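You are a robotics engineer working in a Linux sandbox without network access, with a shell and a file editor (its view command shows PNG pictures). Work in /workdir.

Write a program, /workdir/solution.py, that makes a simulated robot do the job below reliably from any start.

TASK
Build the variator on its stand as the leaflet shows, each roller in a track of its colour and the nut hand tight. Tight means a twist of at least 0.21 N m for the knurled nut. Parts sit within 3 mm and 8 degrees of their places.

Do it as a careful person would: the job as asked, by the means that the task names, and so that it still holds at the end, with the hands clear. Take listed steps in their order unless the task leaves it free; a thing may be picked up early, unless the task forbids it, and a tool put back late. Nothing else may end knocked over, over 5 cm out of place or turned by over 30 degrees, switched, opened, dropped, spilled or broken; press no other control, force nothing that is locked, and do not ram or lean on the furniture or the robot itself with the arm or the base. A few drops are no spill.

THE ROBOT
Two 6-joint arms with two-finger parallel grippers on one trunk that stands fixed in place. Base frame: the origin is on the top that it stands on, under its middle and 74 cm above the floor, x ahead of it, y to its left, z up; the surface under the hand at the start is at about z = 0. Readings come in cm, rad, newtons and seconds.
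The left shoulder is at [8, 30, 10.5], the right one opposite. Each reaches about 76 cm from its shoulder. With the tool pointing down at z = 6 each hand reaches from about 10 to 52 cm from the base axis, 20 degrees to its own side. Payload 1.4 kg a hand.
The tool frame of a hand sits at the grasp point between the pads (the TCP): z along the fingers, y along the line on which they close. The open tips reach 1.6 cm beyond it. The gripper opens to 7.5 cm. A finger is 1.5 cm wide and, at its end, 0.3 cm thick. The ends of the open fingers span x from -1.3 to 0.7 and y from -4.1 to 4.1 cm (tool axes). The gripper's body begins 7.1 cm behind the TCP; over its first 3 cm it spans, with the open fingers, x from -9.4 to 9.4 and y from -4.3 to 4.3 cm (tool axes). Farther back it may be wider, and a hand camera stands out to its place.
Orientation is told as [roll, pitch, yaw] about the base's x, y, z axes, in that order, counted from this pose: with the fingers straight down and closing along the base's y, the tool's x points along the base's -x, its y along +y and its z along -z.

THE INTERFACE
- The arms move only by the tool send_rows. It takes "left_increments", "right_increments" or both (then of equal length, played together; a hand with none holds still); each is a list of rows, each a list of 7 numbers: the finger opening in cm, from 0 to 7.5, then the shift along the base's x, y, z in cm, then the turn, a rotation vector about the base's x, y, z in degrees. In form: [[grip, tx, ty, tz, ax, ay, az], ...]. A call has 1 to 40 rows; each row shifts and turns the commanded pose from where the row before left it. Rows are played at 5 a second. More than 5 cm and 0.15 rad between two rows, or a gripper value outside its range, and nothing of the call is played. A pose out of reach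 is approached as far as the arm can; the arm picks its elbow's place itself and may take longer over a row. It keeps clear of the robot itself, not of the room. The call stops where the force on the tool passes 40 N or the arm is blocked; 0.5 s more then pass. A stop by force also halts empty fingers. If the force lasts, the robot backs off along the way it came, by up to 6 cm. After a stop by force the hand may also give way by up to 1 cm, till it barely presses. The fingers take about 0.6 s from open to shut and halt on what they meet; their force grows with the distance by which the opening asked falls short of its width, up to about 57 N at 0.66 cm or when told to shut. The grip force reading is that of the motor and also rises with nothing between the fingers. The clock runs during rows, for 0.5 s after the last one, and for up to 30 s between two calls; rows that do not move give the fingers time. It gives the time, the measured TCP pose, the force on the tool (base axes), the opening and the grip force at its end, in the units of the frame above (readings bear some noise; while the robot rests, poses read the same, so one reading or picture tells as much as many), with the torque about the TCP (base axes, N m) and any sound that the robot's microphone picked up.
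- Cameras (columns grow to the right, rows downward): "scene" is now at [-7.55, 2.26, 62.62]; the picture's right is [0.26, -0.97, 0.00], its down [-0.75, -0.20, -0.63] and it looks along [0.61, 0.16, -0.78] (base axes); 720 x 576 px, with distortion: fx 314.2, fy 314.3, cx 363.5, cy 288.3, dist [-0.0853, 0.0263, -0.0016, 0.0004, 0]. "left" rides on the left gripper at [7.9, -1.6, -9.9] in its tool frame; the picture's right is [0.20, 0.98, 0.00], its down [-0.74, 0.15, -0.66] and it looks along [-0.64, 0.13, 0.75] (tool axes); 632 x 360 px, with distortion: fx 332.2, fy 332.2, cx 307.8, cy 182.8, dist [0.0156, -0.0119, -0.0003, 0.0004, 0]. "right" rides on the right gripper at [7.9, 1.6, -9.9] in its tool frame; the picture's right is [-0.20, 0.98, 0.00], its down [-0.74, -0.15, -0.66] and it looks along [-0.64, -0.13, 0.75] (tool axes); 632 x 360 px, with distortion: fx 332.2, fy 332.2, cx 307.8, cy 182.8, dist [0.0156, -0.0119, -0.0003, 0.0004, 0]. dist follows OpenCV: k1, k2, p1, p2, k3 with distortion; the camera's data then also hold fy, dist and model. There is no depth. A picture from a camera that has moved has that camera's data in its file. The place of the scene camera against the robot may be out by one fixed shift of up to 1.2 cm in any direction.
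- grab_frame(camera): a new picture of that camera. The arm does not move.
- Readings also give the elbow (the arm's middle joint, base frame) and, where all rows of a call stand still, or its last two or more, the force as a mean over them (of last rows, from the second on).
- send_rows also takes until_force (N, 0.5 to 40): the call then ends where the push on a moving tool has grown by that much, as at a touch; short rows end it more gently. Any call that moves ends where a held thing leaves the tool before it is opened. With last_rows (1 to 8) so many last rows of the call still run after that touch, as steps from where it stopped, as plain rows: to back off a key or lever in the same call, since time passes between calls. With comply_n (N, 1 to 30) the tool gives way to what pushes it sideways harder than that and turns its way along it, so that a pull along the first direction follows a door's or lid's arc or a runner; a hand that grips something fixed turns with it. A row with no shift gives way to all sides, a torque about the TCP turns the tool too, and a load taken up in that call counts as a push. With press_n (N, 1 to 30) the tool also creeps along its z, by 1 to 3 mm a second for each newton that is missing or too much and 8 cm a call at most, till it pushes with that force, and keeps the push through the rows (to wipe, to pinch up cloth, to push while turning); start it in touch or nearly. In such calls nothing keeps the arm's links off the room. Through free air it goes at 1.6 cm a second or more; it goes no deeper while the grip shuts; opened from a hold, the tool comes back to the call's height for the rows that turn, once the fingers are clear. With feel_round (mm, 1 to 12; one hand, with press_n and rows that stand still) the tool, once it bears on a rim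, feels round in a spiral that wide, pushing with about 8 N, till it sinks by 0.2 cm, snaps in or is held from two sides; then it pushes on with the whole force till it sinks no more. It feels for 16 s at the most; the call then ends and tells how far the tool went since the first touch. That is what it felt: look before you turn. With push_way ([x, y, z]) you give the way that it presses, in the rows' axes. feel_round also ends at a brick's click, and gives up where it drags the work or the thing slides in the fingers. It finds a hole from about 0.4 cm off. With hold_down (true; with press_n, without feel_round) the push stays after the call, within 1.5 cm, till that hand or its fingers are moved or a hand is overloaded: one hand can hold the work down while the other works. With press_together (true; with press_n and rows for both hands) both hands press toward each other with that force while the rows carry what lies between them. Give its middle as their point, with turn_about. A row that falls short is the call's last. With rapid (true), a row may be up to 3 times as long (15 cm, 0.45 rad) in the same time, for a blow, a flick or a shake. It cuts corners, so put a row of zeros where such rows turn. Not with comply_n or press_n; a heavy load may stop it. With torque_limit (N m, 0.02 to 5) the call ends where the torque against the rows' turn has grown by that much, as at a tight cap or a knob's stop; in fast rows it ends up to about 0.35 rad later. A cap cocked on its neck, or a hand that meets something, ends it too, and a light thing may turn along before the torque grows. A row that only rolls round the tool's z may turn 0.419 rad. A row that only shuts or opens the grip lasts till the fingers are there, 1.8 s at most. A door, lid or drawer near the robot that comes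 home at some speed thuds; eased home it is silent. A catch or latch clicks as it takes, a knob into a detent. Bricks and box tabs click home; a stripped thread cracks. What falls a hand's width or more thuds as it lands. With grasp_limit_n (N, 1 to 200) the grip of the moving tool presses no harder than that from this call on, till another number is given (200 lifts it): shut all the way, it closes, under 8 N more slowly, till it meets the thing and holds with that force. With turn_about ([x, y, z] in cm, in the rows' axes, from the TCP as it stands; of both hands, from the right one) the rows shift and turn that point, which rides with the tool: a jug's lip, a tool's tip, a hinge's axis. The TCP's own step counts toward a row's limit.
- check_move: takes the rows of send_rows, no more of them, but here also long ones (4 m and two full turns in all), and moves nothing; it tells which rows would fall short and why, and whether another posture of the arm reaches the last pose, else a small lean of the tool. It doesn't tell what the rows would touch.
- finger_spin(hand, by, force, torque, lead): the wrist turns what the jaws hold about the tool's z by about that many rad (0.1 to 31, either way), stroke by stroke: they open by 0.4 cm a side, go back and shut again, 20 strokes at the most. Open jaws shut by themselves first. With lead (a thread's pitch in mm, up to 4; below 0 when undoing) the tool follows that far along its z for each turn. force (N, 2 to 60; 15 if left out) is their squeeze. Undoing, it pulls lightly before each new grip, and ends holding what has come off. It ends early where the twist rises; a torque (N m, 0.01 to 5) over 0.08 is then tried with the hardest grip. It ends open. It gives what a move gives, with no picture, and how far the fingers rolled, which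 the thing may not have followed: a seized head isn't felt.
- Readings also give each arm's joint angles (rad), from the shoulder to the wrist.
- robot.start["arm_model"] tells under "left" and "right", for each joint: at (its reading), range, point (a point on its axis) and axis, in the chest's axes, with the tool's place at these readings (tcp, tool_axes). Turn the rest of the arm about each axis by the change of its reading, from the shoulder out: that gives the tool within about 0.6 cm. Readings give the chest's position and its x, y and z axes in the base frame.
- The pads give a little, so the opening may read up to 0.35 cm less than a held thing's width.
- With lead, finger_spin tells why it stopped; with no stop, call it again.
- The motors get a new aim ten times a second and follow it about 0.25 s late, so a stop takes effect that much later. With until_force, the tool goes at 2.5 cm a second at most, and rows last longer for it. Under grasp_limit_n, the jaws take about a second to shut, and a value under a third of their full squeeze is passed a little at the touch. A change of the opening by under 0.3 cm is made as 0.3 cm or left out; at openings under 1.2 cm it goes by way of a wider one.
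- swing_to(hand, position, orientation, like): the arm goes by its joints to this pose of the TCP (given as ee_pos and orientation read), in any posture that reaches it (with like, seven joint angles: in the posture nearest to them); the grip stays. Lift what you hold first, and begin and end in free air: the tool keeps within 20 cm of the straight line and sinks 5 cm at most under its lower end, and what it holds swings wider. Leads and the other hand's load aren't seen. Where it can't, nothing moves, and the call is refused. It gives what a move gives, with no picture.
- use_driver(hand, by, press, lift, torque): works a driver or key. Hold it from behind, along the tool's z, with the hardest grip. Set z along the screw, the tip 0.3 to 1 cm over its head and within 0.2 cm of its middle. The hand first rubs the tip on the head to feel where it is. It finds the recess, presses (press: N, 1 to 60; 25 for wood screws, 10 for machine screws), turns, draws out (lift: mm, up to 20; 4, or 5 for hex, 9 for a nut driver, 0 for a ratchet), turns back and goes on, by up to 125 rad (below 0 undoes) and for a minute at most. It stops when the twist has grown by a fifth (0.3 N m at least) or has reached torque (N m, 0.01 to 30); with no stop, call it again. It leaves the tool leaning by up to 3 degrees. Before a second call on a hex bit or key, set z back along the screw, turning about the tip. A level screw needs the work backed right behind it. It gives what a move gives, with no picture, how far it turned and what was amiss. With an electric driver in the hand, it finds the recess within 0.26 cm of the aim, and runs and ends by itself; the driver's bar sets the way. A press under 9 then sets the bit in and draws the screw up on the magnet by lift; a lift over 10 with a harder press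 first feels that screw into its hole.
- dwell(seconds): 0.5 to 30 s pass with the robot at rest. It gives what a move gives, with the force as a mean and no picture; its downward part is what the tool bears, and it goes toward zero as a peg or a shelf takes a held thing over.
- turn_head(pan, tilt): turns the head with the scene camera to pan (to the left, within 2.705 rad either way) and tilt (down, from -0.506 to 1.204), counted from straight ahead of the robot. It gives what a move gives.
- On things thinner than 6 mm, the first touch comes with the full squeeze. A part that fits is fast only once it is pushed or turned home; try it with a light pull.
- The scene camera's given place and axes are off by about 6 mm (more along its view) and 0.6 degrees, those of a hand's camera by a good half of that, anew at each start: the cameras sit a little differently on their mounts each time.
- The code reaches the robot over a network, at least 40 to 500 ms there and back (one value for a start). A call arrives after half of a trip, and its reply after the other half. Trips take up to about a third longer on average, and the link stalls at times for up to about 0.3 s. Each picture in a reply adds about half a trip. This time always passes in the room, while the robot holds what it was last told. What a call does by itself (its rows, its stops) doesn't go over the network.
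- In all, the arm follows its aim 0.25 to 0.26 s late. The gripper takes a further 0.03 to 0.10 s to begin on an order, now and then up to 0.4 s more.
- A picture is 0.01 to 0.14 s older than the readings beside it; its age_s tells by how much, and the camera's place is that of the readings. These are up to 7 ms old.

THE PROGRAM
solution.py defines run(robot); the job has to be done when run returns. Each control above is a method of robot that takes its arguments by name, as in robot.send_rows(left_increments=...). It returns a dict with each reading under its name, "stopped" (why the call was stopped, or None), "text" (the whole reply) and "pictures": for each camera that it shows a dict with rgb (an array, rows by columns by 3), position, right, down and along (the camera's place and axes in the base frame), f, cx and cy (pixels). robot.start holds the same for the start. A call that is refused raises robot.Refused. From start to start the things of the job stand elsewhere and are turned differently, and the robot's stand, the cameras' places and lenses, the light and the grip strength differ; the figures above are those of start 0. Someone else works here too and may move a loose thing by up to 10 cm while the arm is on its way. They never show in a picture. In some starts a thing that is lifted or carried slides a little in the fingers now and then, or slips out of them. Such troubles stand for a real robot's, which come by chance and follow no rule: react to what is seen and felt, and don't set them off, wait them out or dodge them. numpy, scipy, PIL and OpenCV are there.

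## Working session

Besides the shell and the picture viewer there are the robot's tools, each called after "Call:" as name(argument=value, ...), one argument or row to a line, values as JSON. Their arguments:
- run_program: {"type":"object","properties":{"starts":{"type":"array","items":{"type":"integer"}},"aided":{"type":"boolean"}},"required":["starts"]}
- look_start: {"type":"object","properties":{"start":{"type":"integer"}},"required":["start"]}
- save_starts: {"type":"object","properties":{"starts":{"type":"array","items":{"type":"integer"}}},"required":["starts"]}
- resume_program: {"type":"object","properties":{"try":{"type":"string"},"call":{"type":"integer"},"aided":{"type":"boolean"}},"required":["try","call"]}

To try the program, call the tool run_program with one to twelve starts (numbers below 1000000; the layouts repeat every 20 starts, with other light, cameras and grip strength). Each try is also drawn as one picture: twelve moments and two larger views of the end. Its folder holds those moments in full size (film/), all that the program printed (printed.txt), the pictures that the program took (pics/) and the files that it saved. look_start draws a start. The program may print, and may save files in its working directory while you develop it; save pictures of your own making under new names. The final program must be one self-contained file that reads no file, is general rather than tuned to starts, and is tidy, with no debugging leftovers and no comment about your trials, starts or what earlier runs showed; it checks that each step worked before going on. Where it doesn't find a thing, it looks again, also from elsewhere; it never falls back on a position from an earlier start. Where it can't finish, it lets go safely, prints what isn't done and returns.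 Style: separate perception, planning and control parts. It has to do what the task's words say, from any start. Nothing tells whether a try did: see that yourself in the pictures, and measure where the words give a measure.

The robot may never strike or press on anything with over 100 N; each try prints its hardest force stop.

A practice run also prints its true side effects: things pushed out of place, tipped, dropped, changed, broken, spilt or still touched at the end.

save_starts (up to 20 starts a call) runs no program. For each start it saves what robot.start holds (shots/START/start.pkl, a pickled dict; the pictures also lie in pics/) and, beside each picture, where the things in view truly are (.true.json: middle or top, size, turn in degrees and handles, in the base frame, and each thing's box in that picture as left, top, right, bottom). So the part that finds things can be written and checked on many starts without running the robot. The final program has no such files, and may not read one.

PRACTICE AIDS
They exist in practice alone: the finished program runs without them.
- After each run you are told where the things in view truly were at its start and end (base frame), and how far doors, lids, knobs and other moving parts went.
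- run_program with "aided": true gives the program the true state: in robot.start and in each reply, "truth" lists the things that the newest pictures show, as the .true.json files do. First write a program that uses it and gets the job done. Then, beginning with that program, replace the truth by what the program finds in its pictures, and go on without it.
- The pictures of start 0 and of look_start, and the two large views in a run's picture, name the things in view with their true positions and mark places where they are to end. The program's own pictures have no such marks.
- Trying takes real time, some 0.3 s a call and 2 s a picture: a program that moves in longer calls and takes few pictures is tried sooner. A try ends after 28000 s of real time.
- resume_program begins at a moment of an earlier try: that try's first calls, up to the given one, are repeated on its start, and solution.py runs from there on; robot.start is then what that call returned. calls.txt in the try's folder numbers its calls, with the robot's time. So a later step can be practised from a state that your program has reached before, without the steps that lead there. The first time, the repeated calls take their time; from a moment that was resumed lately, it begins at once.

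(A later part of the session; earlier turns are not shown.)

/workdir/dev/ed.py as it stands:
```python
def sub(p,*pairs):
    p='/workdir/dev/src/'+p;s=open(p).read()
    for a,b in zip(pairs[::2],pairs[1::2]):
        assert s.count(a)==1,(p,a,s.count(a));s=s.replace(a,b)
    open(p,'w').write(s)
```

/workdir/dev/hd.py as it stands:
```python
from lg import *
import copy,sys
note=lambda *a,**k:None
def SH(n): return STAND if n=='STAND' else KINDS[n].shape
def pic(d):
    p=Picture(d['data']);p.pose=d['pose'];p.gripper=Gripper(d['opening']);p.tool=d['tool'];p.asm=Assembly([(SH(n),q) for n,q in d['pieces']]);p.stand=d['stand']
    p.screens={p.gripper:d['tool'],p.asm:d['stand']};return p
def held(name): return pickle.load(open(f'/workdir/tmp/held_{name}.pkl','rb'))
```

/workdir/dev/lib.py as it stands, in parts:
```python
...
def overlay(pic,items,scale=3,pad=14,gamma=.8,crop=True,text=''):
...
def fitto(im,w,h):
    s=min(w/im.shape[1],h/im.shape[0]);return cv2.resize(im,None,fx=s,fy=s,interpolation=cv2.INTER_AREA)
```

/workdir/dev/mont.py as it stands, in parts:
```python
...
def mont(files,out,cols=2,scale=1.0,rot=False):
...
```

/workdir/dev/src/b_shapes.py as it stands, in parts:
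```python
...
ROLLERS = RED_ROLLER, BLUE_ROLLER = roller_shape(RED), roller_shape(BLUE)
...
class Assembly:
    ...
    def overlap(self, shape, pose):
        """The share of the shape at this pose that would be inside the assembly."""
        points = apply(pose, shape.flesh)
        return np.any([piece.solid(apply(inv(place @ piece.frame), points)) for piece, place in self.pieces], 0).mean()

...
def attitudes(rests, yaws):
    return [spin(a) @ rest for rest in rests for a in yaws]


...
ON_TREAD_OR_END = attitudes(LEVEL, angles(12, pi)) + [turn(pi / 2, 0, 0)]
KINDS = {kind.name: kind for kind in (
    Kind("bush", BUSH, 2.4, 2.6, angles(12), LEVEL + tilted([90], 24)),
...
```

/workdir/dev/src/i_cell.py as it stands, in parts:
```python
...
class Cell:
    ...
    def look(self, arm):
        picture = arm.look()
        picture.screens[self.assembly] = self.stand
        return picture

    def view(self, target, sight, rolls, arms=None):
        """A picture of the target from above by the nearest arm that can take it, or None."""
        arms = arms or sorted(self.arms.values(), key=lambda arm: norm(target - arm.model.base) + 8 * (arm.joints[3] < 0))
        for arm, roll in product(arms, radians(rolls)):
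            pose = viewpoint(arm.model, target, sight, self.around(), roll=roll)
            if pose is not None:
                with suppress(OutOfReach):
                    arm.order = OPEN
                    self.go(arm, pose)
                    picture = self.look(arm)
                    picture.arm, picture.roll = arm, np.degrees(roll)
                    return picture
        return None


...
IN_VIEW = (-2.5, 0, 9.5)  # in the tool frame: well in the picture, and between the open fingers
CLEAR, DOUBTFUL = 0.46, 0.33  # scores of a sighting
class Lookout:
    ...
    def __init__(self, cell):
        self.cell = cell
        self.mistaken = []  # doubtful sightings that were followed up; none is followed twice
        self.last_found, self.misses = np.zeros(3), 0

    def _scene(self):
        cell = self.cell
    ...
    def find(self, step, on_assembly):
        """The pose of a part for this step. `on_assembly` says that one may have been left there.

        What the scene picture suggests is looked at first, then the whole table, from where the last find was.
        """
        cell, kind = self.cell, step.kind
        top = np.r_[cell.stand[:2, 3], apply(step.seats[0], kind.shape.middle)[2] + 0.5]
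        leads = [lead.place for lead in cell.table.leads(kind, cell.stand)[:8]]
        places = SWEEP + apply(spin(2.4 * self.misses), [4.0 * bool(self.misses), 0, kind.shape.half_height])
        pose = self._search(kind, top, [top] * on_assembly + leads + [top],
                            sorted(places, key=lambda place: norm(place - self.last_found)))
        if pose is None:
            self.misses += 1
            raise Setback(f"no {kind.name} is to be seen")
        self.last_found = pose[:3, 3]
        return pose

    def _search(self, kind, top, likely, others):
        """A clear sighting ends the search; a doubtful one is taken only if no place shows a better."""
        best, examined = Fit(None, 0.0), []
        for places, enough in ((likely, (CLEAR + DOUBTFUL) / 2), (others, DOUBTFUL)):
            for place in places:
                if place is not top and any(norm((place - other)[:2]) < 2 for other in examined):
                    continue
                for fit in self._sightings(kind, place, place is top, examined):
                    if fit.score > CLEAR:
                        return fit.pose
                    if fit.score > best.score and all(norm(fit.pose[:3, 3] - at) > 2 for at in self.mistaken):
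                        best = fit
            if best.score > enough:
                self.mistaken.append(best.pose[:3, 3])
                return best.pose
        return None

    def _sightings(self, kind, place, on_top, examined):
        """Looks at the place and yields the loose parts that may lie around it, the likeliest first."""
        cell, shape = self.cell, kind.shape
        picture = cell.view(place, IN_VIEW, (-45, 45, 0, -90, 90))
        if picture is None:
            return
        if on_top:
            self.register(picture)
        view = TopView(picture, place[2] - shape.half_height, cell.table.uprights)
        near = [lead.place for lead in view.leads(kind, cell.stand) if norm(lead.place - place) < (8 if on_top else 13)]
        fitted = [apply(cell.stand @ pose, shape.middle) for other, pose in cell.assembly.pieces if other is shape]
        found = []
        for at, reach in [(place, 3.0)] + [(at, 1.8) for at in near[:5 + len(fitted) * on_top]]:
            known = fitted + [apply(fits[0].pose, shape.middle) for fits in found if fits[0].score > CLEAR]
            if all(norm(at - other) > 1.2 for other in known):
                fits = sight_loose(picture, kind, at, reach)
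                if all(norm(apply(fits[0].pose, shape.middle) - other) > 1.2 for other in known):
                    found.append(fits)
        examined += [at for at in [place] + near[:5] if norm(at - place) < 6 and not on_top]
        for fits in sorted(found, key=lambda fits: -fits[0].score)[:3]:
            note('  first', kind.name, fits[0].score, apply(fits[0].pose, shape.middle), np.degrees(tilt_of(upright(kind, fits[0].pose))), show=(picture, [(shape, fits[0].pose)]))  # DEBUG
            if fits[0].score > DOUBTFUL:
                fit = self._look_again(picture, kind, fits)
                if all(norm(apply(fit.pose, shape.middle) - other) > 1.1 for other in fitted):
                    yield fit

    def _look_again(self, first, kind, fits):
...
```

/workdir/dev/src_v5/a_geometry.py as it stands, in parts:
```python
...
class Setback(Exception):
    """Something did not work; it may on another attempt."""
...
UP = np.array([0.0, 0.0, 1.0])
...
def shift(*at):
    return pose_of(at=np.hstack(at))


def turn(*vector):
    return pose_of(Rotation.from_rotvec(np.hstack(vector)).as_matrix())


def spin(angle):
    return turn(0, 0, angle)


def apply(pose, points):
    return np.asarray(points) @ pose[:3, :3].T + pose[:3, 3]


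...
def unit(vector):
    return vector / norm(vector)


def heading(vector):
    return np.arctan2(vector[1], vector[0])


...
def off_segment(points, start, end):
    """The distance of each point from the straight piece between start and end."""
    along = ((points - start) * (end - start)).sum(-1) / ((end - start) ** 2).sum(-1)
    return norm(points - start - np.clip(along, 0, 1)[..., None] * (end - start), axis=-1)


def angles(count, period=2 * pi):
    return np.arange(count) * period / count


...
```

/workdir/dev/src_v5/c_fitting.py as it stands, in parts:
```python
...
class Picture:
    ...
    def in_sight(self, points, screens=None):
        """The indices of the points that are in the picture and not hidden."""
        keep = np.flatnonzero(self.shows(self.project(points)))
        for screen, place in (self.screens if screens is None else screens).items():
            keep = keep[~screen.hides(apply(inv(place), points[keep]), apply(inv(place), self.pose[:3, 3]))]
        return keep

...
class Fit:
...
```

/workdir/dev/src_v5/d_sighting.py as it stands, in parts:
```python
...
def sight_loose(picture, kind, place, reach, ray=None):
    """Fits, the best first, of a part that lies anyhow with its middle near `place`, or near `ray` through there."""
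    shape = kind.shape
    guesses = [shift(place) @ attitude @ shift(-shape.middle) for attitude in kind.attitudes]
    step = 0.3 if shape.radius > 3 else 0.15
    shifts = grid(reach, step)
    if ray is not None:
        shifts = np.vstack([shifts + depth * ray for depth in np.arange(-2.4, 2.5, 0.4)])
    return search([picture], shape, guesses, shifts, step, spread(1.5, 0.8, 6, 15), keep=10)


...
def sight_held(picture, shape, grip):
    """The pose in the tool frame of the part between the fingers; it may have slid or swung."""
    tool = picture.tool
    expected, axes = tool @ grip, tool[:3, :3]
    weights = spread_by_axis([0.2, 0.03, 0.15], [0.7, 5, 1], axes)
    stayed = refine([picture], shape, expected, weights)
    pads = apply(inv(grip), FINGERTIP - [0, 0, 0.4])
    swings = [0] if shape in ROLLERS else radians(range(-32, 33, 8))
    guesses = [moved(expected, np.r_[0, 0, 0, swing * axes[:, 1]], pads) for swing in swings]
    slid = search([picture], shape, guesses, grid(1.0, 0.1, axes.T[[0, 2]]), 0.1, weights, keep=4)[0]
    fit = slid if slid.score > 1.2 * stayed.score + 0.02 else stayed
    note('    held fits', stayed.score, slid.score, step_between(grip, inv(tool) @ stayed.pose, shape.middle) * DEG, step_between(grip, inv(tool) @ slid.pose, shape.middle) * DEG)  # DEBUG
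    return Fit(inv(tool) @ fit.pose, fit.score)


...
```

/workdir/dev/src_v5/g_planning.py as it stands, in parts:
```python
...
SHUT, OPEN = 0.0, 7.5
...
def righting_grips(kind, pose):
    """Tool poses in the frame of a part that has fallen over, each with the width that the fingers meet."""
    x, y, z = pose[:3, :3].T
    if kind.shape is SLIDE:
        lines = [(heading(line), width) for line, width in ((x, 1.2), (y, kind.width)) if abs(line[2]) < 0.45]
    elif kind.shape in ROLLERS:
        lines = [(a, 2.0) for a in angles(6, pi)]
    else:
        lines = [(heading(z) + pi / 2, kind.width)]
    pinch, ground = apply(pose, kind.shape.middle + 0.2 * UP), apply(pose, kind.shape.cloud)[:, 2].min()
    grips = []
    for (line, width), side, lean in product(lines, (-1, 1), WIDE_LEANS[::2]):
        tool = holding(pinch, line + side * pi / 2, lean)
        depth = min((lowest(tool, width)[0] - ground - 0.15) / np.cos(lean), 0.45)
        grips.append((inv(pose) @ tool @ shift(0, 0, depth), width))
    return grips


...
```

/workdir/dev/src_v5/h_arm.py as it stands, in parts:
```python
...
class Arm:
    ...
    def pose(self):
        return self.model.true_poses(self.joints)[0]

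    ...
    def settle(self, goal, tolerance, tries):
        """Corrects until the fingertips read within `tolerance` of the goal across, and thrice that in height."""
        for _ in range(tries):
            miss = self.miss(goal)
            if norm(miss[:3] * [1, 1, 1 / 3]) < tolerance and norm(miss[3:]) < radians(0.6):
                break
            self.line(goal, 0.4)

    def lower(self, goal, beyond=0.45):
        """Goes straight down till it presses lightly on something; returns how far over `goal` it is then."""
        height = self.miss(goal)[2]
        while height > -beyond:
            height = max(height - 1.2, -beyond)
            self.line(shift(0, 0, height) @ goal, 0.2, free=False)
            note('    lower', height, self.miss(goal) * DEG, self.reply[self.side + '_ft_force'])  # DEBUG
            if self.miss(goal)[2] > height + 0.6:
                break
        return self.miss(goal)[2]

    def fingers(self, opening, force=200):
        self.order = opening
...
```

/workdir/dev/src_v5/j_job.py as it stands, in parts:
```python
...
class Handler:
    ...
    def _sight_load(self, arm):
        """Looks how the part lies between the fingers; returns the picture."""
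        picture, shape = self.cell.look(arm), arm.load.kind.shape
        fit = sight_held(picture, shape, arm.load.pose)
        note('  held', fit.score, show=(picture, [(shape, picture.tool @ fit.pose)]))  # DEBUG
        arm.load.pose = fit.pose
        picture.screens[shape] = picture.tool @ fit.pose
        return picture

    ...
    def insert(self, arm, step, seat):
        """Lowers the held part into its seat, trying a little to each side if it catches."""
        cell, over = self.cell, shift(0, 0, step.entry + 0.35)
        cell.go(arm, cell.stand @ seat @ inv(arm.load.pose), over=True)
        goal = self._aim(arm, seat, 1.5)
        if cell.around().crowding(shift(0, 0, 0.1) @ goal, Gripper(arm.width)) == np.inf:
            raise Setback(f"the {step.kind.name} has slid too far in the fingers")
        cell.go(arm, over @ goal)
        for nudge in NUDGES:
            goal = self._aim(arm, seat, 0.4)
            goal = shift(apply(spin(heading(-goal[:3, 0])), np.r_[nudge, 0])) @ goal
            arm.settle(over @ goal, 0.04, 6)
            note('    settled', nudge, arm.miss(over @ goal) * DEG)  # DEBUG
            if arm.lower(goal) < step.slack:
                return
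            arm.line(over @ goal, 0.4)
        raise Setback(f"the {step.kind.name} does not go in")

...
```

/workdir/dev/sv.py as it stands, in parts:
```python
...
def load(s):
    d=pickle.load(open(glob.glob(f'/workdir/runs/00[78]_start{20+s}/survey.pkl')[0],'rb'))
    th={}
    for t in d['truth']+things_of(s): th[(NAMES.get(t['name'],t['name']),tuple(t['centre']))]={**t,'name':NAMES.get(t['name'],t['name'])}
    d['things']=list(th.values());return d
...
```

```bash
cd /workdir/dev && python - <<'E'
from ed import sub
sub('d_sighting.py','''    guesses = [shift(place) @ attitude @ shift(-shape.middle) for attitude in kind.attitudes]
''','''    ways = kind.attitudes + (COCKED if shape in ROLLERS and place[2] > 3.5 else [])
    guesses = [shift(place) @ attitude @ shift(-shape.middle) for attitude in ways]
''','''    """The pose in the tool frame of the part between the fingers; it may have slid or swung."""
    tool = picture.tool
    expected, axes = tool @ grip, tool[:3, :3]
''','''    """The pose in the tool frame of the part between the fingers; it may have slid or swung.

    A part that is half behind the shaft cannot be placed, and is taken to be where it was.
    """
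    tool = picture.tool
    expected, axes = tool @ grip, tool[:3, :3]
    points = apply(expected, shape.flesh)
    if len(picture.in_sight(points)) < 0.85 * len(picture.in_sight(points, {picture.gripper: tool})):
        return grip
''','''    return Fit(inv(tool) @ fit.pose, fit.score)
''','''    return inv(tool) @ fit.pose
''')
sub('b_shapes.py','''KINDS = {''','''COCKED = attitudes([turn(radians(tilt), 0, 0) for tilt in (22, 45)], angles(24))  # a roller on a track's wall
KINDS = {''')
sub('j_job.py','''        fit = sight_held(picture, shape, arm.load.pose)
        note('  held', fit.score, show=(picture, [(shape, picture.tool @ fit.pose)]))  # DEBUG
        arm.load.pose = fit.pose
        picture.screens[shape] = picture.tool @ fit.pose
''','''        arm.load.pose = sight_held(picture, shape, arm.load.pose)
        note('  held', show=(picture, [(shape, picture.tool @ arm.load.pose)]))  # DEBUG
        picture.screens[shape] = picture.tool @ arm.load.pose
''','''            if arm.lower(goal) < step.slack:
                return
''','''            miss = arm.lower(goal)
            if miss[2] < step.slack and norm(miss[:2]) < 0.45:
                return
''')
sub('h_arm.py','''        for _ in range(tries):
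            miss = self.miss(goal)
            if norm(miss[:3] * [1, 1, 1 / 3]) < tolerance and norm(miss[3:]) < radians(0.6):
                break
''','''        for count in range(tries):
            miss = self.miss(goal)
            if norm(miss[:3] * [1, 1, 1 / 3]) < tolerance and norm(miss[3:]) < radians(0.6):
                break
            if count > 1 and norm(miss[:3]) > 0.75:
                raise Setback(f"something is in the way of the {self.side} hand")
''','''returns how far over `goal` it is then."""''','''returns how it misses `goal` then."""''',
'''        return self.miss(goal)[2]

    def fingers''','''        return self.miss(goal)

    def fingers''')
sub('g_planning.py','''        lines = [(a, 2.0) for a in angles(6, pi)]
''','''        lines = [(a, np.ptp(apply(spin(-a) @ pose, kind.shape.cloud)[:, 0])) for a in heading(y) + angles(6, pi)]
''')
sub('i_cell.py','''            if pose is not None:
                with suppress(OutOfReach):
                    arm.order = OPEN
''','''            if pose is not None and not self._behind_shaft(target, (pose @ arm.mount)[:3, 3]):
                with suppress(OutOfReach):
                    arm.order = OPEN
''','''                    return picture
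        return None
''','''                    return picture
        return None

    def _behind_shaft(self, target, eye):
        tip = apply(self.stand, 9 * UP)
        return norm((target - tip)[:2]) > 2 and off_segment(tip, target, eye) < 1.2
''','''        self.last_found, self.misses = np.zeros(3), 0
''','''        self.last_found, self.misses = np.zeros(3), 0
        self.top_roll = -45  # the assembly is searched from either side in turn
''','''        pose = self._search(kind, top, [top] * on_assembly + leads + [top],
                            sorted(places, key=lambda place: norm(place - self.last_found)))
''','''        pose = self._search(kind, top, [([top, top] * on_assembly, DOUBTFUL),
                                        (leads + [top, top] * (not on_assembly), (CLEAR + DOUBTFUL) / 2),
                                        (sorted(places, key=lambda place: norm(place - self.last_found)), DOUBTFUL)])
''','''    def _search(self, kind, top, likely, others):
        """A clear sighting ends the search; a doubtful one is taken only if no place shows a better."""
''','''    def _search(self, kind, top, stages):
        """A clear sighting ends the search; a doubtful one is taken if it is enough once its stage is through."""
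''','''        for places, enough in ((likely, (CLEAR + DOUBTFUL) / 2), (others, DOUBTFUL)):
''','''        for places, enough in stages:
''','''        picture = cell.view(place, IN_VIEW, (-45, 45, 0, -90, 90))
''','''        self.top_roll *= (-1) ** on_top
        picture = cell.view(place, IN_VIEW, (self.top_roll if on_top else -45) * np.array([1, -1, 0, 2, -2]))
''','''                fits = sight_loose(picture, kind, at, reach)
''','''                fits = sight_loose(picture, kind, at, reach, unit(at - picture.pose[:3, 3]) if on_top else None)
''','''                if all(norm(apply(fit.pose, shape.middle) - other) > 1.1 for other in fitted):
                    yield fit
''','''                if cell.assembly.overlap(shape, inv(cell.stand) @ fit.pose) < 0.24:
                    yield fit
''')
E
grep -n "def off_segment" -A6 src/a_geometry.py; python - <<'E'
exec(open('/workdir/dev/hd.py').read().replace('from lg','import os;os.chdir("/workdir/dev");import sys;sys.path.insert(0,".")\nfrom lg'))
V=pickle.load(open('/tmp/vis.pkl','rb'));out=[]
for f in sorted(glob.glob('../tmp/held_*.pkl')):
    name=f[12:-4]
    for d in held(name):
        v=[x for x in V if x[2]==name and x[3]==d['call']][0]
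        if v[0]<.97 or v[1]>.3:
            p=pic(d);sh=SH(d['kind']);pts=apply(p.tool@d['grip'],sh.flesh)
            out.append((round(v[0],2),round(len(p.in_sight(pts))/len(p.in_sight(pts,{p.gripper:p.tool})),2),round(float(v[1]),2),name[9:],d['call'],d['kind'][:3]))
out.sort(key=lambda o:-o[1]);print([o for o in out if o[1]>.6][:40]); print([o for o in out if o[2]>.3])
E
```

```text
97:def off_segment(points, start, end):
98-    """The distance of each point from the straight piece between start and end."""
99-    along = ((points - start) * (end - start)).sum(-1) / ((end - start) ** 2).sum(-1)
100-    return norm(points - start - np.clip(along, 0, 1)[..., None] * (end - start), axis=-1)
101-
102-
103-def angles(count, period=2 * pi):
[(0.94, 1.0, 0.02, '50', 470, 'sli'), (1.0, 1.0, 0.89, '51', 251, 'red'), (1.0, 1.0, 0.93, '51', 351, 'red'), (1.0, 1.0, 0.3, '52', 207, 'red'), (1.0, 1.0, 0.31, '52', 374, 'sli'), (1.0, 1.0, 0.42, '58', 175, 'red'), (0.8, 0.98, 0.07, '51', 255, 'red'), (0.81, 0.91, 0.06, '41', 274, 'blu'), (0.81, 0.91, 0.02, '48', 178, 'red'), (0.81, 0.91, 0.03, '51', 154, 'red'), (0.82, 0.9, 0.04, '56', 263, 'blu'), (0.75, 0.89, 0.05, '48', 209, 'blu'), (0.77, 0.89, 0.02, '59', 271, 'blu'), (0.78, 0.88, 0.07, '47', 199, 'red'), (0.83, 0.84, 0.16, '45', 271, 'blu'), (0.78, 0.82, 0.05, '53', 281, 'blu'), (0.77, 0.81, 0.08, '56', 182, 'red'), (0.62, 0.79, 0.01, '51', 400, 'red'), (0.79, 0.78, 0.05, '53', 290, 'blu'), (0.57, 0.76, 0.01, '51', 213, 'red'), (0.7, 0.75, 0.05, '48', 269, 'blu'), (0.72, 0.75, 0.02, '51', 163, 'red'), (0.49, 0.74, 0.03, '51', 364, 'red'), (0.69, 0.72, 0.03, '45', 174, 'red'), (0.74, 0.72, 0.1, '52', 305, 'blu'), (0.6, 0.66, 0.03, '51', 313, 'red'), (0.7, 0.66, 0.06, '59', 185, 'red'), (0.76, 0.64, 0.05, '51', 418, 'red'), (0.69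, 0.63, 0.04, '43', 118, 'red'), (0.69, 0.63, 0.04, '46', 241, 'blu'), (0.71, 0.62, 0.04, '53', 178, 'red'), (0.71, 0.62, 0.54, '53', 271, 'blu'), (0.68, 0.61, 0.06, '55', 264, 'blu')]
[(1.0, 1.0, 0.89, '51', 251, 'red'), (1.0, 1.0, 0.93, '51', 351, 'red'), (1.0, 1.0, 0.31, '52', 374, 'sli'), (1.0, 1.0, 0.42, '58', 175, 'red'), (0.71, 0.62, 0.54, '53', 271, 'blu'), (0.7, 0.42, 0.92, '52', 116, 'red'), (0.68, 0.4, 0.98, '51', 118, 'red'), (0.62, 0.34, 0.49, '52', 134, 'red'), (0.49, 0.3, 0.68, '50', 137, 'red'), (0.49, 0.28, 0.86, '51', 382, 'red')]
```

```bash
cd /workdir/dev && sed -i 's/< 0.85 \* len(picture.in_sight/< 0.93 * len(picture.in_sight/; s/A part that is half behind the shaft/A part that is partly behind the shaft/' src/d_sighting.py && python - <<'E'
exec(open('hd.py').read())
ims=[]
for name,calls in (('019_start58',(173,175,177,179)),('019_start51',(251,351))):
    for d in held(name):
        if d['call'] in calls:
            p=pic(d);sh=SH(d['kind'])
            ims.append(fitto(overlay(p,[(sh,p.tool@d['grip']),(sh,p.tool@d['fit'])],scale=4,pad=20,text=f"{name} {d['call']}"),320,320))
mont(ims,'../tmp/m.png',5);print(len(ims))
E
python build.py
```

```text
5
2137 lines
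```

View /workdir/tmp/m.png

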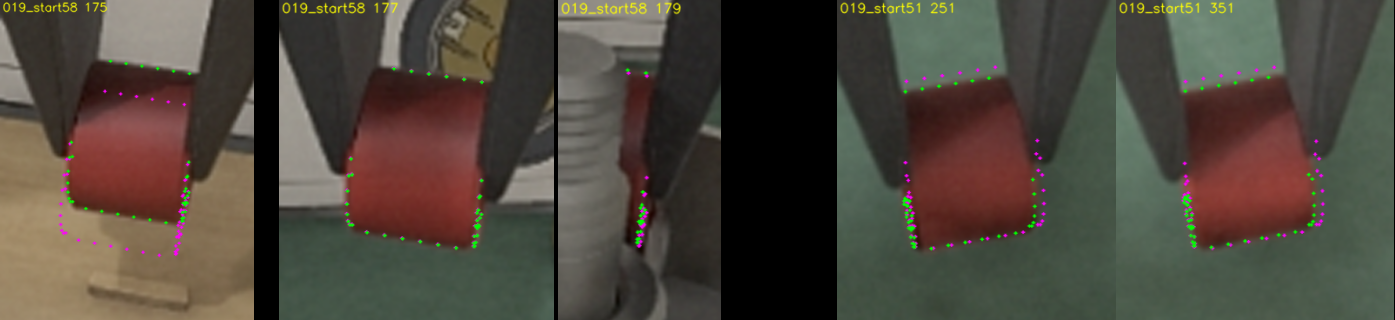

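Call:
run_program(
  starts=[51,57,60,61,62,63,64,65,66,67,68,69],
  aided=true,
)

```text
start 51: the program ran to its end; ended at 1575 s after 619 calls; force stops 0; side effects: none; picture: runs/020_start51/film.png
truly, at the start (base frame, cm): variator stand middle [21.8, -9.0, 4.6], turned -87.0 degrees; steel bush middle [16.5, 12.5, 2.9], turned 139.0 degrees; pulley face middle [38.0, -2.4, 2.5], turned -177.0 degrees; ramp plate middle [17.6, 24.6, 2.2], turned -83.0 degrees; red roller middle [40.5, -24.0, 1.9], turned 0.0 degrees; blue roller middle [33.5, -24.0, 1.9], turned 0.0 degrees; red roller middle [40.5, -31.0, 1.9], turned 0.0 degrees; blue roller middle [33.5, -31.0, 1.9], turned 0.0 degrees; red roller middle [40.5, -38.0, 1.9], turned 0.0 degrees; blue roller middle [33.5, -38.0, 1.9], turned 0.0 degrees; slide piece middle [38.4, -33.9, 1.7], turned -112.0 degrees; slide piece middle [19.7, -28.4, 1.7], turned -73.0 degrees; slide piece middle [26.1, -32.4, 1.7], turned -70.0 degrees; roller parts board middle [31.0, -32.5, 0.8], turned -90.0 degrees; pulley parts board middle [29.3, 16.3, 1.8], turned -89.0 degrees; variator leaflet middle [57.8, -11.1, 13.3], turned -90.0 degrees
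truly, at the end (base frame, cm): variator stand middle [21.8, -9.0, 4.6], turned -87.0 degrees; pulley face middle [21.8, -9.0, 5.5], turned -157.0 degrees; ramp plate middle [21.8, -9.0, 7.0], turned -158.0 degrees; slide piece middle [19.3, -12.3, 7.4], turned -127.0 degrees; slide piece middle [25.9, -9.6, 7.4], turned -8.0 degrees; slide piece middle [20.2, -5.2, 7.4], turned 112.0 degrees; knurled nut middle [21.8, -9.0, 9.0], turned -91.0 degrees; variator leaflet middle [57.8, -11.1, 13.3], turned -90.0 degrees; new brake pad middle [25.0, 43.5, 4.4], turned -90.0 degrees; roller parts board middle [31.0, -32.5, 0.8], turned -90.0 degrees; pulley parts board middle [29.3, 16.3, 1.8], turned -89.0 degrees; new brake pad middle [25.0, 48.5, 4.4], turned -90.0 degrees
Again: the slide piece is not seen in its seat.
The variator is built.
real 2970 cpu 332 calls 620

start 57: the program ran to its end; ended at 1683 s after 612 calls; force stops 0; side effects: none; picture: runs/020_start57/film.png
truly, at the start (base frame, cm): variator stand middle [26.3, 7.1, 4.6], turned -91.0 degrees; steel bush middle [25.3, 24.0, 2.9], turned 99.0 degrees; pulley face middle [41.9, 27.7, 3.9], turned -88.0 degrees; ramp plate middle [23.6, 40.7, 2.2], turned -171.0 degrees; red roller middle [45.5, -9.0, 1.9], turned 0.0 degrees; blue roller middle [38.5, -9.0, 1.9], turned 0.0 degrees; red roller middle [45.5, -16.0, 1.9], turned 0.0 degrees; blue roller middle [38.5, -16.0, 1.9], turned 0.0 degrees; red roller middle [45.5, -23.0, 1.9], turned 0.0 degrees; blue roller middle [38.5, -23.0, 1.9], turned 0.0 degrees; slide piece middle [41.5, -27.3, 1.7], turned 25.0 degrees; slide piece middle [31.5, -30.3, 1.7], turned 9.0 degrees; slide piece middle [21.8, -19.6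, 1.7], turned 14.0 degrees; knurled nut middle [21.3, -28.1, 1.7], turned 144.0 degrees; pulley parts board middle [35.2, 32.0, 1.8], turned -88.0 degrees; roller parts board middle [36.0, -17.5, 0.8], turned -90.0 degrees
truly, at the end (base frame, cm): variator stand middle [26.3, 7.1, 4.6], turned -91.0 degrees; pulley face middle [26.3, 7.2, 5.5], turned -150.0 degrees; ramp plate middle [26.3, 7.2, 7.0], turned 89.0 degrees; slide piece middle [24.3, 10.8, 7.4], turned 120.0 degrees; slide piece middle [30.5, 7.1, 7.4], turned 0.0 degrees; slide piece middle [24.2, 3.6, 7.4], turned -120.0 degrees; knurled nut middle [26.3, 7.1, 9.0], turned -160.0 degrees; pulley parts board middle [35.2, 32.0, 1.8], turned -88.0 degrees; roller parts board middle [36.0, -17.5, 0.8], turned -90.0 degrees
The variator is built.
real 3149 cpu 411 calls 613

start 60: the program ran to its end; ended at 1775 s after 661 calls; force stops 0; side effects: none; picture: runs/020_start60/film.png
truly, at the start (base frame, cm): variator stand middle [25.8, 12.2, 4.6], turned -86.0 degrees; steel bush middle [24.3, 33.2, 2.9], turned -179.0 degrees; pulley face middle [35.7, 33.9, 3.9], turned -90.0 degrees; ramp plate middle [14.7, 42.6, 2.2], turned 30.0 degrees; red roller middle [39.5, -6.9, 1.9], turned -2.0 degrees; blue roller middle [32.5, -6.6, 1.9], turned -2.0 degrees; red roller middle [39.2, -13.9, 1.9], turned -2.0 degrees; blue roller middle [32.2, -13.6, 1.9], turned -2.0 degrees; red roller middle [38.9, -20.9, 1.9], turned -2.0 degrees; blue roller middle [31.9, -20.6, 1.9], turned -2.0 degrees; slide piece middle [21.7, -2.1, 1.7], turned 19.0 degrees; slide piece middle [16.4, -6.8, 1.7], turned 126.0 degrees; slide piece middle [24.6, -12.8, 1.7], turned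 -124.0 degrees; knurled nut middle [21.0, -18.2, 1.7], turned -92.0 degrees; pulley parts board middle [29.2, 38.4, 1.8], turned -90.0 degrees; roller parts board middle [29.6, -15.0, 0.8], turned -92.0 degrees
truly, at the end (base frame, cm): variator stand middle [25.7, 12.2, 4.6], turned -86.0 degrees; pulley face middle [25.7, 12.2, 5.5], turned -148.0 degrees; ramp plate middle [25.8, 12.2, 7.0], turned -29.0 degrees; slide piece middle [29.9, 12.3, 7.4], turned 2.0 degrees; slide piece middle [23.6, 15.8, 7.4], turned 121.0 degrees; slide piece middle [23.7, 8.6, 7.4], turned -118.0 degrees; knurled nut middle [25.7, 12.2, 9.0], turned 17.0 degrees; variator leaflet middle [57.3, 12.5, 13.3], turned -92.0 degrees; pulley parts board middle [29.2, 38.3, 1.8], turned -90.0 degrees; roller parts board middle [29.6, -15.0, 0.8], turned -92.0 degrees
Again: the red roller is not where it was.
The variator is built.
real 3215 cpu 408 calls 662

start 61: the program ran to its end; ended at 1528 s after 567 calls; force stops 0; side effects: none; picture: runs/020_start61/film.png
truly, at the start (base frame, cm): variator stand middle [27.6, -7.2, 4.6], turned -88.0 degrees; steel bush middle [22.4, 12.9, 2.9], turned -138.0 degrees; pulley face middle [43.6, 5.7, 3.5], turned -88.0 degrees; ramp plate middle [25.2, 30.1, 2.0], turned -39.0 degrees; red roller middle [45.5, -24.0, 1.9], turned 0.0 degrees; blue roller middle [38.5, -24.0, 1.9], turned 0.0 degrees; red roller middle [45.5, -31.0, 1.9], turned 0.0 degrees; blue roller middle [38.5, -31.0, 1.9], turned 0.0 degrees; red roller middle [45.5, -38.0, 1.9], turned 0.0 degrees; blue roller middle [38.5, -38.0, 1.9], turned 0.0 degrees; slide piece middle [33.1, -36.7, 1.7], turned 52.0 degrees; slide piece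 middle [27.8, -28.9, 1.7], turned 46.0 degrees; slide piece middle [27.4, -35.0, 1.7], turned 165.0 degrees; knurled nut middle [30.3, -42.5, 1.7], turned 64.0 degrees; roller parts board middle [36.0, -32.5, 0.8], turned -90.0 degrees; pulley parts board middle [36.0, 16.5, 1.8], turned -90.0 degrees
truly, at the end (base frame, cm): variator stand middle [27.6, -7.1, 4.6], turned -88.0 degrees; steel bush middle [27.5, -7.1, 5.0], turned 142.0 degrees; pulley face middle [27.5, -7.1, 5.5], turned -107.0 degrees; ramp plate middle [27.6, -7.2, 7.0], turned -108.0 degrees; red roller middle [25.5, -5.0, 5.2], turned 133.0 degrees; blue roller middle [24.7, -7.8, 5.2], turned 13.0 degrees; slide piece middle [30.6, -4.3, 7.4], turned 42.0 degrees; slide piece middle [23.6, -5.9, 7.4], turned 163.0 degrees; slide piece middle [28.4, -11.2, 7.4], turned -77.0 degrees; knurled nut middle [27.6, -7.1, 9.0], turned -148.0 degrees; roller parts board middle [36.0, -32.5, 0.8], turned -90.0 degrees; new brake pad middle [30.0, 43.5, 4.4], turned -90.0 degrees; pulley parts board middle [36.0, 16.5, 1.8], turned -90.0 degrees; new brake pad middle [30.0, 48.5, 4.4], turned -90.0 degrees
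Again: the red roller is not where it was.
The variator is built.
real 2709 cpu 320 calls 568

start 62: the program ran to its end; ended at 1549 s after 596 calls; force stops 0; side effects: none; picture: runs/020_start62/film.png
truly, at the start (base frame, cm): variator stand middle [26.3, 6.7, 4.6], turned -86.0 degrees; steel bush middle [21.0, 28.2, 2.9], turned -83.0 degrees; pulley face middle [37.0, 27.1, 3.5], turned -46.0 degrees; ramp plate middle [33.2, 46.3, 2.0], turned 29.0 degrees; red roller middle [45.5, -9.0, 1.9], turned 0.0 degrees; blue roller middle [38.5, -9.0, 1.9], turned 0.0 degrees; red roller middle [45.5, -16.0, 1.9], turned 0.0 degrees; blue roller middle [38.5, -16.0, 1.9], turned 0.0 degrees; red roller middle [45.5, -23.0, 1.9], turned 0.0 degrees; blue roller middle [38.5, -23.0, 1.9], turned 0.0 degrees; slide piece middle [34.5, -17.3, 1.7], turned 37.0 degrees; slide piece middle [29.6, -8.5, 1.7], turned -107.0 degrees; slide piece middle [15.1, -16.7, 0.8], turned 101.0 degrees; knurled nut middle [23.9, -20.1, 1.7], turned 169.0 degrees; pulley parts board middle [36.0, 31.5, 1.8], turned -90.0 degrees; roller parts board middle [36.0, -17.5, 0.8], turned -90.0 degrees
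truly, at the end (base frame, cm): variator stand middle [26.3, 6.7, 4.6], turned -86.0 degrees; pulley face middle [26.2, 6.7, 5.5], turned -91.0 degrees; ramp plate middle [26.3, 6.6, 7.0], turned -91.0 degrees; slide piece middle [28.4, 10.2, 7.4], turned 59.0 degrees; slide piece middle [22.1, 6.7, 7.4], turned 179.0 degrees; slide piece middle [28.2, 3.0, 7.4], turned -61.0 degrees; knurled nut middle [26.3, 6.7, 9.0], turned -75.0 degrees; roller parts board middle [36.0, -17.5, 0.8], turned -90.0 degrees; pulley parts board middle [36.0, 31.5, 1.8], turned -90.0 degrees
solution.py:2000: RuntimeWarning: invalid value encountered in arccos
  note('plan', kind.name, plan.side, plan.seat, plan.cost, 'lean', np.degrees(np.arccos(-(np.array([pose, plan.goal]) @ plan.grip)[:, 2, 2])), plan.goal[:3, 3], arm.model.solve(np.array([pose, plan.goal]) @ plan.grip)[0].ravel())  # DEBUG
Again: the right arm stopped: stopped in row 5 (right hand): the held thing left the tool; the commanded pose is now the measured one.
Again: the right arm stopped: stopped in row 5 (right hand): the held thing left the tool; the commanded pose is now the measured one.
The variator is built.
real 2910 cpu 340 calls 597

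start 63: the program ran to its end; ended at 1664 s after 621 calls; force stops 0; side effects: none; picture: runs/020_start63/film.png
truly, at the start (base frame, cm): variator stand middle [24.9, 12.0, 4.6], turned -93.0 degrees; steel bush middle [26.0, 29.8, 2.9], turned 167.0 degrees; pulley face middle [37.5, 32.0, 3.9], turned -90.0 degrees; ramp plate middle [15.3, 41.3, 2.0], turned 163.0 degrees; red roller middle [40.5, -4.0, 1.9], turned 0.0 degrees; blue roller middle [33.5, -4.0, 1.9], turned 0.0 degrees; red roller middle [40.5, -11.0, 1.9], turned 0.0 degrees; blue roller middle [33.5, -11.0, 1.9], turned 0.0 degrees; red roller middle [40.5, -18.0, 1.9], turned 0.0 degrees; blue roller middle [33.5, -18.0, 1.9], turned 0.0 degrees; slide piece middle [29.2, -0.5, 1.7], turned -47.0 degrees; slide piece middle [16.0, -3.9, 1.7], turned 129.0 degrees; slide piece middle [24.9, -19.2, 1.7], turned -18.0 degrees; knurled nut middle [20.5, -15.2, 1.7], turned 33.0 degrees; pulley parts board middle [31.0, 36.5, 1.8], turned -90.0 degrees; roller parts board middle [31.0, -12.5, 0.8], turned -90.0 degrees
truly, at the end (base frame, cm): variator stand middle [24.9, 12.0, 4.6], turned -93.0 degrees; pulley face middle [24.9, 12.1, 5.5], turned -143.0 degrees; ramp plate middle [25.0, 12.1, 7.0], turned -23.0 degrees; slide piece middle [29.0, 12.6, 7.4], turned 7.0 degrees; slide piece middle [23.3, 8.3, 7.4], turned -113.0 degrees; slide piece middle [22.4, 15.4, 7.4], turned 127.0 degrees; knurled nut middle [24.9, 12.0, 9.0], turned 92.0 degrees; variator leaflet middle [57.4, 12.6, 13.3], turned -88.0 degrees; pulley parts board middle [31.0, 36.5, 1.8], turned -90.0 degrees
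The variator is built.
real 3031 cpu 364 calls 622

start 64: the program ran to its end; ended at 1696 s after 568 calls; force stops 0; side effects: none; picture: runs/020_start64/film.png
truly, at the start (base frame, cm): variator stand middle [28.5, 7.0, 4.6], turned -90.0 degrees; steel bush middle [25.0, 28.0, 2.9], turned 94.0 degrees; pulley face middle [39.9, 24.4, 3.6], turned 80.0 degrees; ramp plate middle [22.3, 38.8, 2.2], turned -59.0 degrees; red roller middle [45.5, -9.0, 1.9], turned 0.0 degrees; blue roller middle [38.5, -9.0, 1.9], turned 0.0 degrees; red roller middle [45.5, -16.0, 1.9], turned 0.0 degrees; blue roller middle [38.5, -16.0, 1.9], turned 0.0 degrees; red roller middle [45.5, -23.0, 1.9], turned 0.0 degrees; blue roller middle [38.5, -23.0, 1.9], turned 0.0 degrees; slide piece middle [52.7, -27.5, 0.8], turned 100.0 degrees; slide piece middle [30.8, -36.4, 0.8], turned -49.0 degrees; slide piece middle [25.3, -25.3, 1.7], turned 35.0 degrees; knurled nut middle [20.6, -16.1, 1.7], turned -42.0 degrees; pulley parts board middle [35.8, 33.9, 1.8], turned -91.0 degrees; roller parts board middle [36.0, -17.5, 0.8], turned -90.0 degrees
truly, at the end (base frame, cm): variator stand middle [28.5, 7.0, 4.6], turned -90.0 degrees; pulley face middle [28.5, 7.0, 5.5], turned 29.0 degrees; ramp plate middle [28.6, 7.0, 7.0], turned -92.0 degrees; slide piece middle [24.4, 7.1, 7.4], turned 179.0 degrees; slide piece middle [30.7, 10.5, 7.4], turned 59.0 degrees; slide piece middle [30.4, 3.3, 7.4], turned -61.0 degrees; knurled nut middle [28.5, 7.0, 9.0], turned 78.0 degrees; roller parts board middle [36.0, -17.5, 0.8], turned -90.0 degrees; pulley parts board middle [35.8, 33.9, 1.8], turned -91.0 degrees
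The variator is built.
real 2931 cpu 277 calls 569

start 65: the program ran to its end; ended at 1558 s after 591 calls; force stops 0; side effects: none; picture: runs/020_start65/film.png
truly, at the start (base frame, cm): variator stand middle [22.5, 11.5, 4.6], turned -87.0 degrees; steel bush middle [19.0, 28.0, 2.9], turned 105.0 degrees; pulley face middle [38.7, 10.0, 2.5], turned 95.0 degrees; ramp plate middle [20.7, 46.2, 2.2], turned -170.0 degrees; red roller middle [40.5, -4.0, 1.9], turned 0.0 degrees; blue roller middle [33.5, -4.0, 1.9], turned 0.0 degrees; red roller middle [40.5, -11.0, 1.9], turned 0.0 degrees; blue roller middle [33.5, -11.0, 1.9], turned 0.0 degrees; red roller middle [40.5, -18.0, 1.9], turned 0.0 degrees; blue roller middle [33.5, -18.0, 1.9], turned 0.0 degrees; slide piece middle [29.0, -12.5, 1.7], turned -2.0 degrees; slide piece middle [24.7, -3.2, 1.7], turned 45.0 degrees; slide piece middle [21.9, -14.2, 1.7], turned -132.0 degrees; knurled nut middle [16.0, -13.4, 1.7], turned -90.0 degrees; pulley parts board middle [28.6, 35.4, 1.8], turned -88.0 degrees; variator leaflet middle [57.4, 17.4, 13.3], turned -89.0 degrees
truly, at the end (base frame, cm): variator stand middle [22.5, 11.5, 4.6], turned -87.0 degrees; pulley face middle [22.4, 11.5, 5.5], turned 98.0 degrees; ramp plate middle [22.4, 11.5, 7.0], turned 97.0 degrees; slide piece middle [26.6, 12.1, 7.4], turned 8.0 degrees; slide piece middle [19.9, 14.8, 7.4], turned 128.0 degrees; slide piece middle [20.9, 7.7, 7.4], turned -112.0 degrees; knurled nut middle [22.5, 11.5, 9.0], turned 19.0 degrees; variator leaflet middle [57.4, 17.4, 13.3], turned -89.0 degrees; pulley parts board middle [28.6, 35.4, 1.8], turned -88.0 degrees
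Again: the left arm stopped: stopped in row 7 (left hand): the held thing left the tool; the commanded pose is now the measured one.
The variator is built.
real 2813 cpu 283 calls 592

start 66: the program ran to its end; ended at 1458 s after 593 calls; force stops 0; side effects: none; picture: runs/020_start66/film.png
truly, at the start (base frame, cm): variator stand middle [28.5, 7.0, 4.6], turned -90.0 degrees; steel bush middle [22.3, 25.9, 2.9], turned -123.0 degrees; pulley face middle [39.1, 22.3, 3.5], turned -82.0 degrees; ramp plate middle [20.1, 36.9, 2.0], turned -102.0 degrees; red roller middle [45.5, -9.0, 1.9], turned 0.0 degrees; blue roller middle [38.5, -9.0, 1.9], turned 0.0 degrees; red roller middle [45.5, -16.0, 1.9], turned 0.0 degrees; blue roller middle [38.5, -16.0, 1.9], turned 0.0 degrees; red roller middle [45.5, -23.0, 1.9], turned 0.0 degrees; blue roller middle [38.5, -23.0, 1.9], turned 0.0 degrees; slide piece middle [39.1, -27.1, 1.7], turned -11.0 degrees; slide piece middle [30.3, -34.5, 0.8], turned -136.0 degrees; slide piece middle [18.5, -24.8, 0.6], turned -173.0 degrees; knurled nut middle [23.6, -18.9, 1.7], turned -57.0 degrees; pulley parts board middle [36.0, 31.5, 1.8], turned -90.0 degrees; roller parts board middle [36.0, -17.5, 0.8], turned -90.0 degrees
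truly, at the end (base frame, cm): variator stand middle [28.5, 7.0, 4.6], turned -90.0 degrees; pulley face middle [28.5, 7.0, 5.5], turned -93.0 degrees; ramp plate middle [28.5, 7.0, 7.0], turned 146.0 degrees; slide piece middle [30.8, 10.4, 7.4], turned 57.0 degrees; slide piece middle [30.3, 3.3, 7.4], turned -64.0 degrees; slide piece middle [24.4, 7.2, 7.4], turned 175.0 degrees; knurled nut middle [28.5, 7.0, 9.0], turned -14.0 degrees; pulley parts board middle [36.0, 31.5, 1.8], turned -90.0 degrees; roller parts board middle [36.0, -17.5, 0.8], turned -90.0 degrees; variator leaflet middle [62.2, 7.1, 13.3], turned -89.0 degrees
The variator is built.
real 2668 cpu 293 calls 594

start 67: the program ran to its end; ended at 1596 s after 622 calls; force stops 0; side effects: none; picture: runs/020_start67/film.png
truly, at the start (base frame, cm): variator stand middle [31.0, 7.0, 4.6], turned -97.0 degrees; steel bush middle [24.3, 24.8, 2.9], turned -105.0 degrees; pulley face middle [42.2, 27.7, 3.9], turned -89.0 degrees; ramp plate middle [20.9, 33.3, 2.2], turned -168.0 degrees; red roller middle [45.5, -9.0, 1.9], turned 0.0 degrees; blue roller middle [38.5, -9.0, 1.9], turned 0.0 degrees; red roller middle [45.5, -16.0, 1.9], turned 0.0 degrees; blue roller middle [38.5, -16.0, 1.9], turned 0.0 degrees; red roller middle [45.5, -23.0, 1.9], turned 0.0 degrees; blue roller middle [38.5, -23.0, 1.9], turned 0.0 degrees; slide piece middle [33.3, -30.7, 1.7], turned -15.0 degrees; slide piece middle [24.4, -11.9, 1.7], turned -89.0 degrees; slide piece middle [28.8, -22.9, 1.7], turned 178.0 degrees; knurled nut middle [22.4, -18.1, 1.7], turned -147.0 degrees; pulley parts board middle [35.6, 32.0, 1.8], turned -89.0 degrees; roller parts board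 middle [36.0, -17.5, 0.8], turned -90.0 degrees
truly, at the end (base frame, cm): variator stand middle [31.0, 7.0, 4.6], turned -96.0 degrees; pulley face middle [30.9, 7.0, 5.5], turned -157.0 degrees; ramp plate middle [31.0, 6.9, 7.0], turned -158.0 degrees; slide piece middle [35.0, 6.4, 7.4], turned -8.0 degrees; slide piece middle [28.4, 3.6, 7.4], turned -127.0 degrees; slide piece middle [29.4, 10.8, 7.4], turned 113.0 degrees; knurled nut middle [31.0, 7.0, 9.0], turned -77.0 degrees; pulley parts board middle [35.6, 32.0, 1.8], turned -89.0 degrees; roller parts board middle [36.0, -17.5, 0.8], turned -90.0 degrees
Again: the ramp plate is not seen in its seat.
The variator is built.
real 2965 cpu 353 calls 623

start 68: the program ran to its end; ended at 1866 s after 633 calls; force stops 0; side effects: var roller on the floor; picture: runs/020_start68/film.png
truly, at the start (base frame, cm): variator stand middle [27.4, -4.3, 4.6], turned -91.0 degrees; steel bush middle [22.1, 14.7, 2.9], turned 8.0 degrees; pulley face middle [44.1, -5.8, 2.5], turned -179.0 degrees; ramp plate middle [21.5, 32.9, 2.0], turned -69.0 degrees; red roller middle [45.5, -19.0, 1.9], turned 0.0 degrees; blue roller middle [38.5, -19.0, 1.9], turned 0.0 degrees; red roller middle [45.5, -26.0, 1.9], turned 0.0 degrees; blue roller middle [38.5, -26.0, 1.9], turned 0.0 degrees; red roller middle [45.5, -33.0, 1.9], turned 0.0 degrees; blue roller middle [38.5, -33.0, 1.9], turned 0.0 degrees; slide piece middle [22.1, -16.0, 1.7], turned 25.0 degrees; slide piece middle [21.3, -20.5, 1.7], turned -177.0 degrees; knurled nut middle [19.8, -27.3, 1.3], turned -42.0 degrees; roller parts board middle [36.0, -27.5, 0.8], turned -90.0 degrees; pulley parts board middle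 [36.0, 21.5, 1.8], turned -90.0 degrees; pad holder middle [27.5, 51.0, 1.4], turned -90.0 degrees
truly, at the end (base frame, cm): variator stand middle [27.4, -4.3, 4.6], turned -91.0 degrees; steel bush middle [27.4, -4.3, 5.0], turned -22.0 degrees; pulley face middle [27.4, -4.3, 5.5], turned -161.0 degrees; ramp plate middle [21.5, 32.9, 2.0], turned -69.0 degrees; red roller middle [24.9, -5.1, 5.2], turned 20.0 degrees; blue roller middle [-16.6, -19.5, -73.0], turned -1.0 degrees; red roller middle [27.9, -1.6, 5.2], turned 80.0 degrees; blue roller middle [26.9, -7.2, 5.2], turned 80.0 degrees; red roller middle [29.5, -6.1, 5.2], turned -40.0 degrees; blue roller middle [30.2, -3.3, 5.2], turned 20.0 degrees; slide piece middle [22.1, -16.0, 1.7], turned 25.0 degrees; slide piece middle [19.2, -22.3, 0.6], turned 52.0 degrees; slide piece middle [20.8, -37.7, 1.7], turned -51.0 degrees; knurled nut middle [19.8, -27.3, 1.3], turned -42.0 degrees; roller parts board middle [36.0, -27.5, 0.8], turned -90.0 degrees; pulley parts board middle [36.0, 21.5, 1.8], turned -90.0 degrees
Again: the right arm stopped: stopped in row 4 (right hand): the held thing left the tool; the commanded pose is now the measured one.
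Again: no blue roller is to be seen.
Again: no blue roller is to be seen.
Again: no blue roller is to be seen.
Again: no blue roller is to be seen.
Again: no blue roller is to be seen.
Again: no blue roller is to be seen.
Again: no blue roller is to be seen.
Again: no blue roller is to be seen.
Not done: the blue roller could not be fitted. Still to be fitted: 1 x blue roller, 1 x ramp plate, 3 x slide piece, 1 x nut.
real 2940 cpu 476 calls 634

start 69: the program ran to its end; ended at 1460 s after 582 calls; force stops 0; side effects: none; picture: runs/020_start69/film.png
truly, at the start (base frame, cm): variator stand middle [30.0, 11.7, 4.6], turned 93.0 degrees; steel bush middle [23.7, 30.4, 2.9], turned 41.0 degrees; pulley face middle [40.5, 31.7, 3.9], turned -88.0 degrees; ramp plate middle [27.4, 50.9, 2.0], turned -122.0 degrees; red roller middle [45.5, -4.0, 1.9], turned 0.0 degrees; blue roller middle [38.5, -4.0, 1.9], turned 0.0 degrees; red roller middle [45.5, -11.0, 1.9], turned 0.0 degrees; blue roller middle [38.5, -11.0, 1.9], turned 0.0 degrees; red roller middle [45.5, -18.0, 1.9], turned 0.0 degrees; blue roller middle [38.5, -18.0, 1.9], turned 0.0 degrees; slide piece middle [38.5, -23.6, 1.7], turned 147.0 degrees; slide piece middle [29.4, -6.7, 1.7], turned -153.0 degrees; slide piece middle [25.2, -12.9, 1.7], turned 92.0 degrees; knurled nut middle [25.3, -18.7, 1.7], turned 178.0 degrees; pulley parts board middle [33.8, 35.9, 1.8], turned -88.0 degrees; roller parts board middle [36.0, -12.5, 0.8], turned -90.0 degrees
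truly, at the end (base frame, cm): variator stand middle [30.0, 11.7, 4.6], turned 93.0 degrees; pulley face middle [30.0, 11.8, 5.5], turned -152.0 degrees; ramp plate middle [30.0, 11.7, 7.0], turned 87.0 degrees; slide piece middle [27.8, 8.3, 7.4], turned -123.0 degrees; slide piece middle [34.1, 11.6, 7.4], turned -2.0 degrees; slide piece middle [28.1, 15.4, 7.4], turned 118.0 degrees; knurled nut middle [30.0, 11.7, 9.0], turned -74.0 degrees; pulley parts board middle [33.8, 35.9, 1.8], turned -88.0 degrees; roller parts board middle [36.0, -12.5, 0.8], turned -90.0 degrees; variator leaflet middle [62.4, 11.0, 13.3], turned -91.0 degrees
Again: the left arm stopped: stopped in row 25 (left hand): the held thing left the tool; the commanded pose is now the measured one.
The variator is built.
real 2704 cpu 291 calls 583
```

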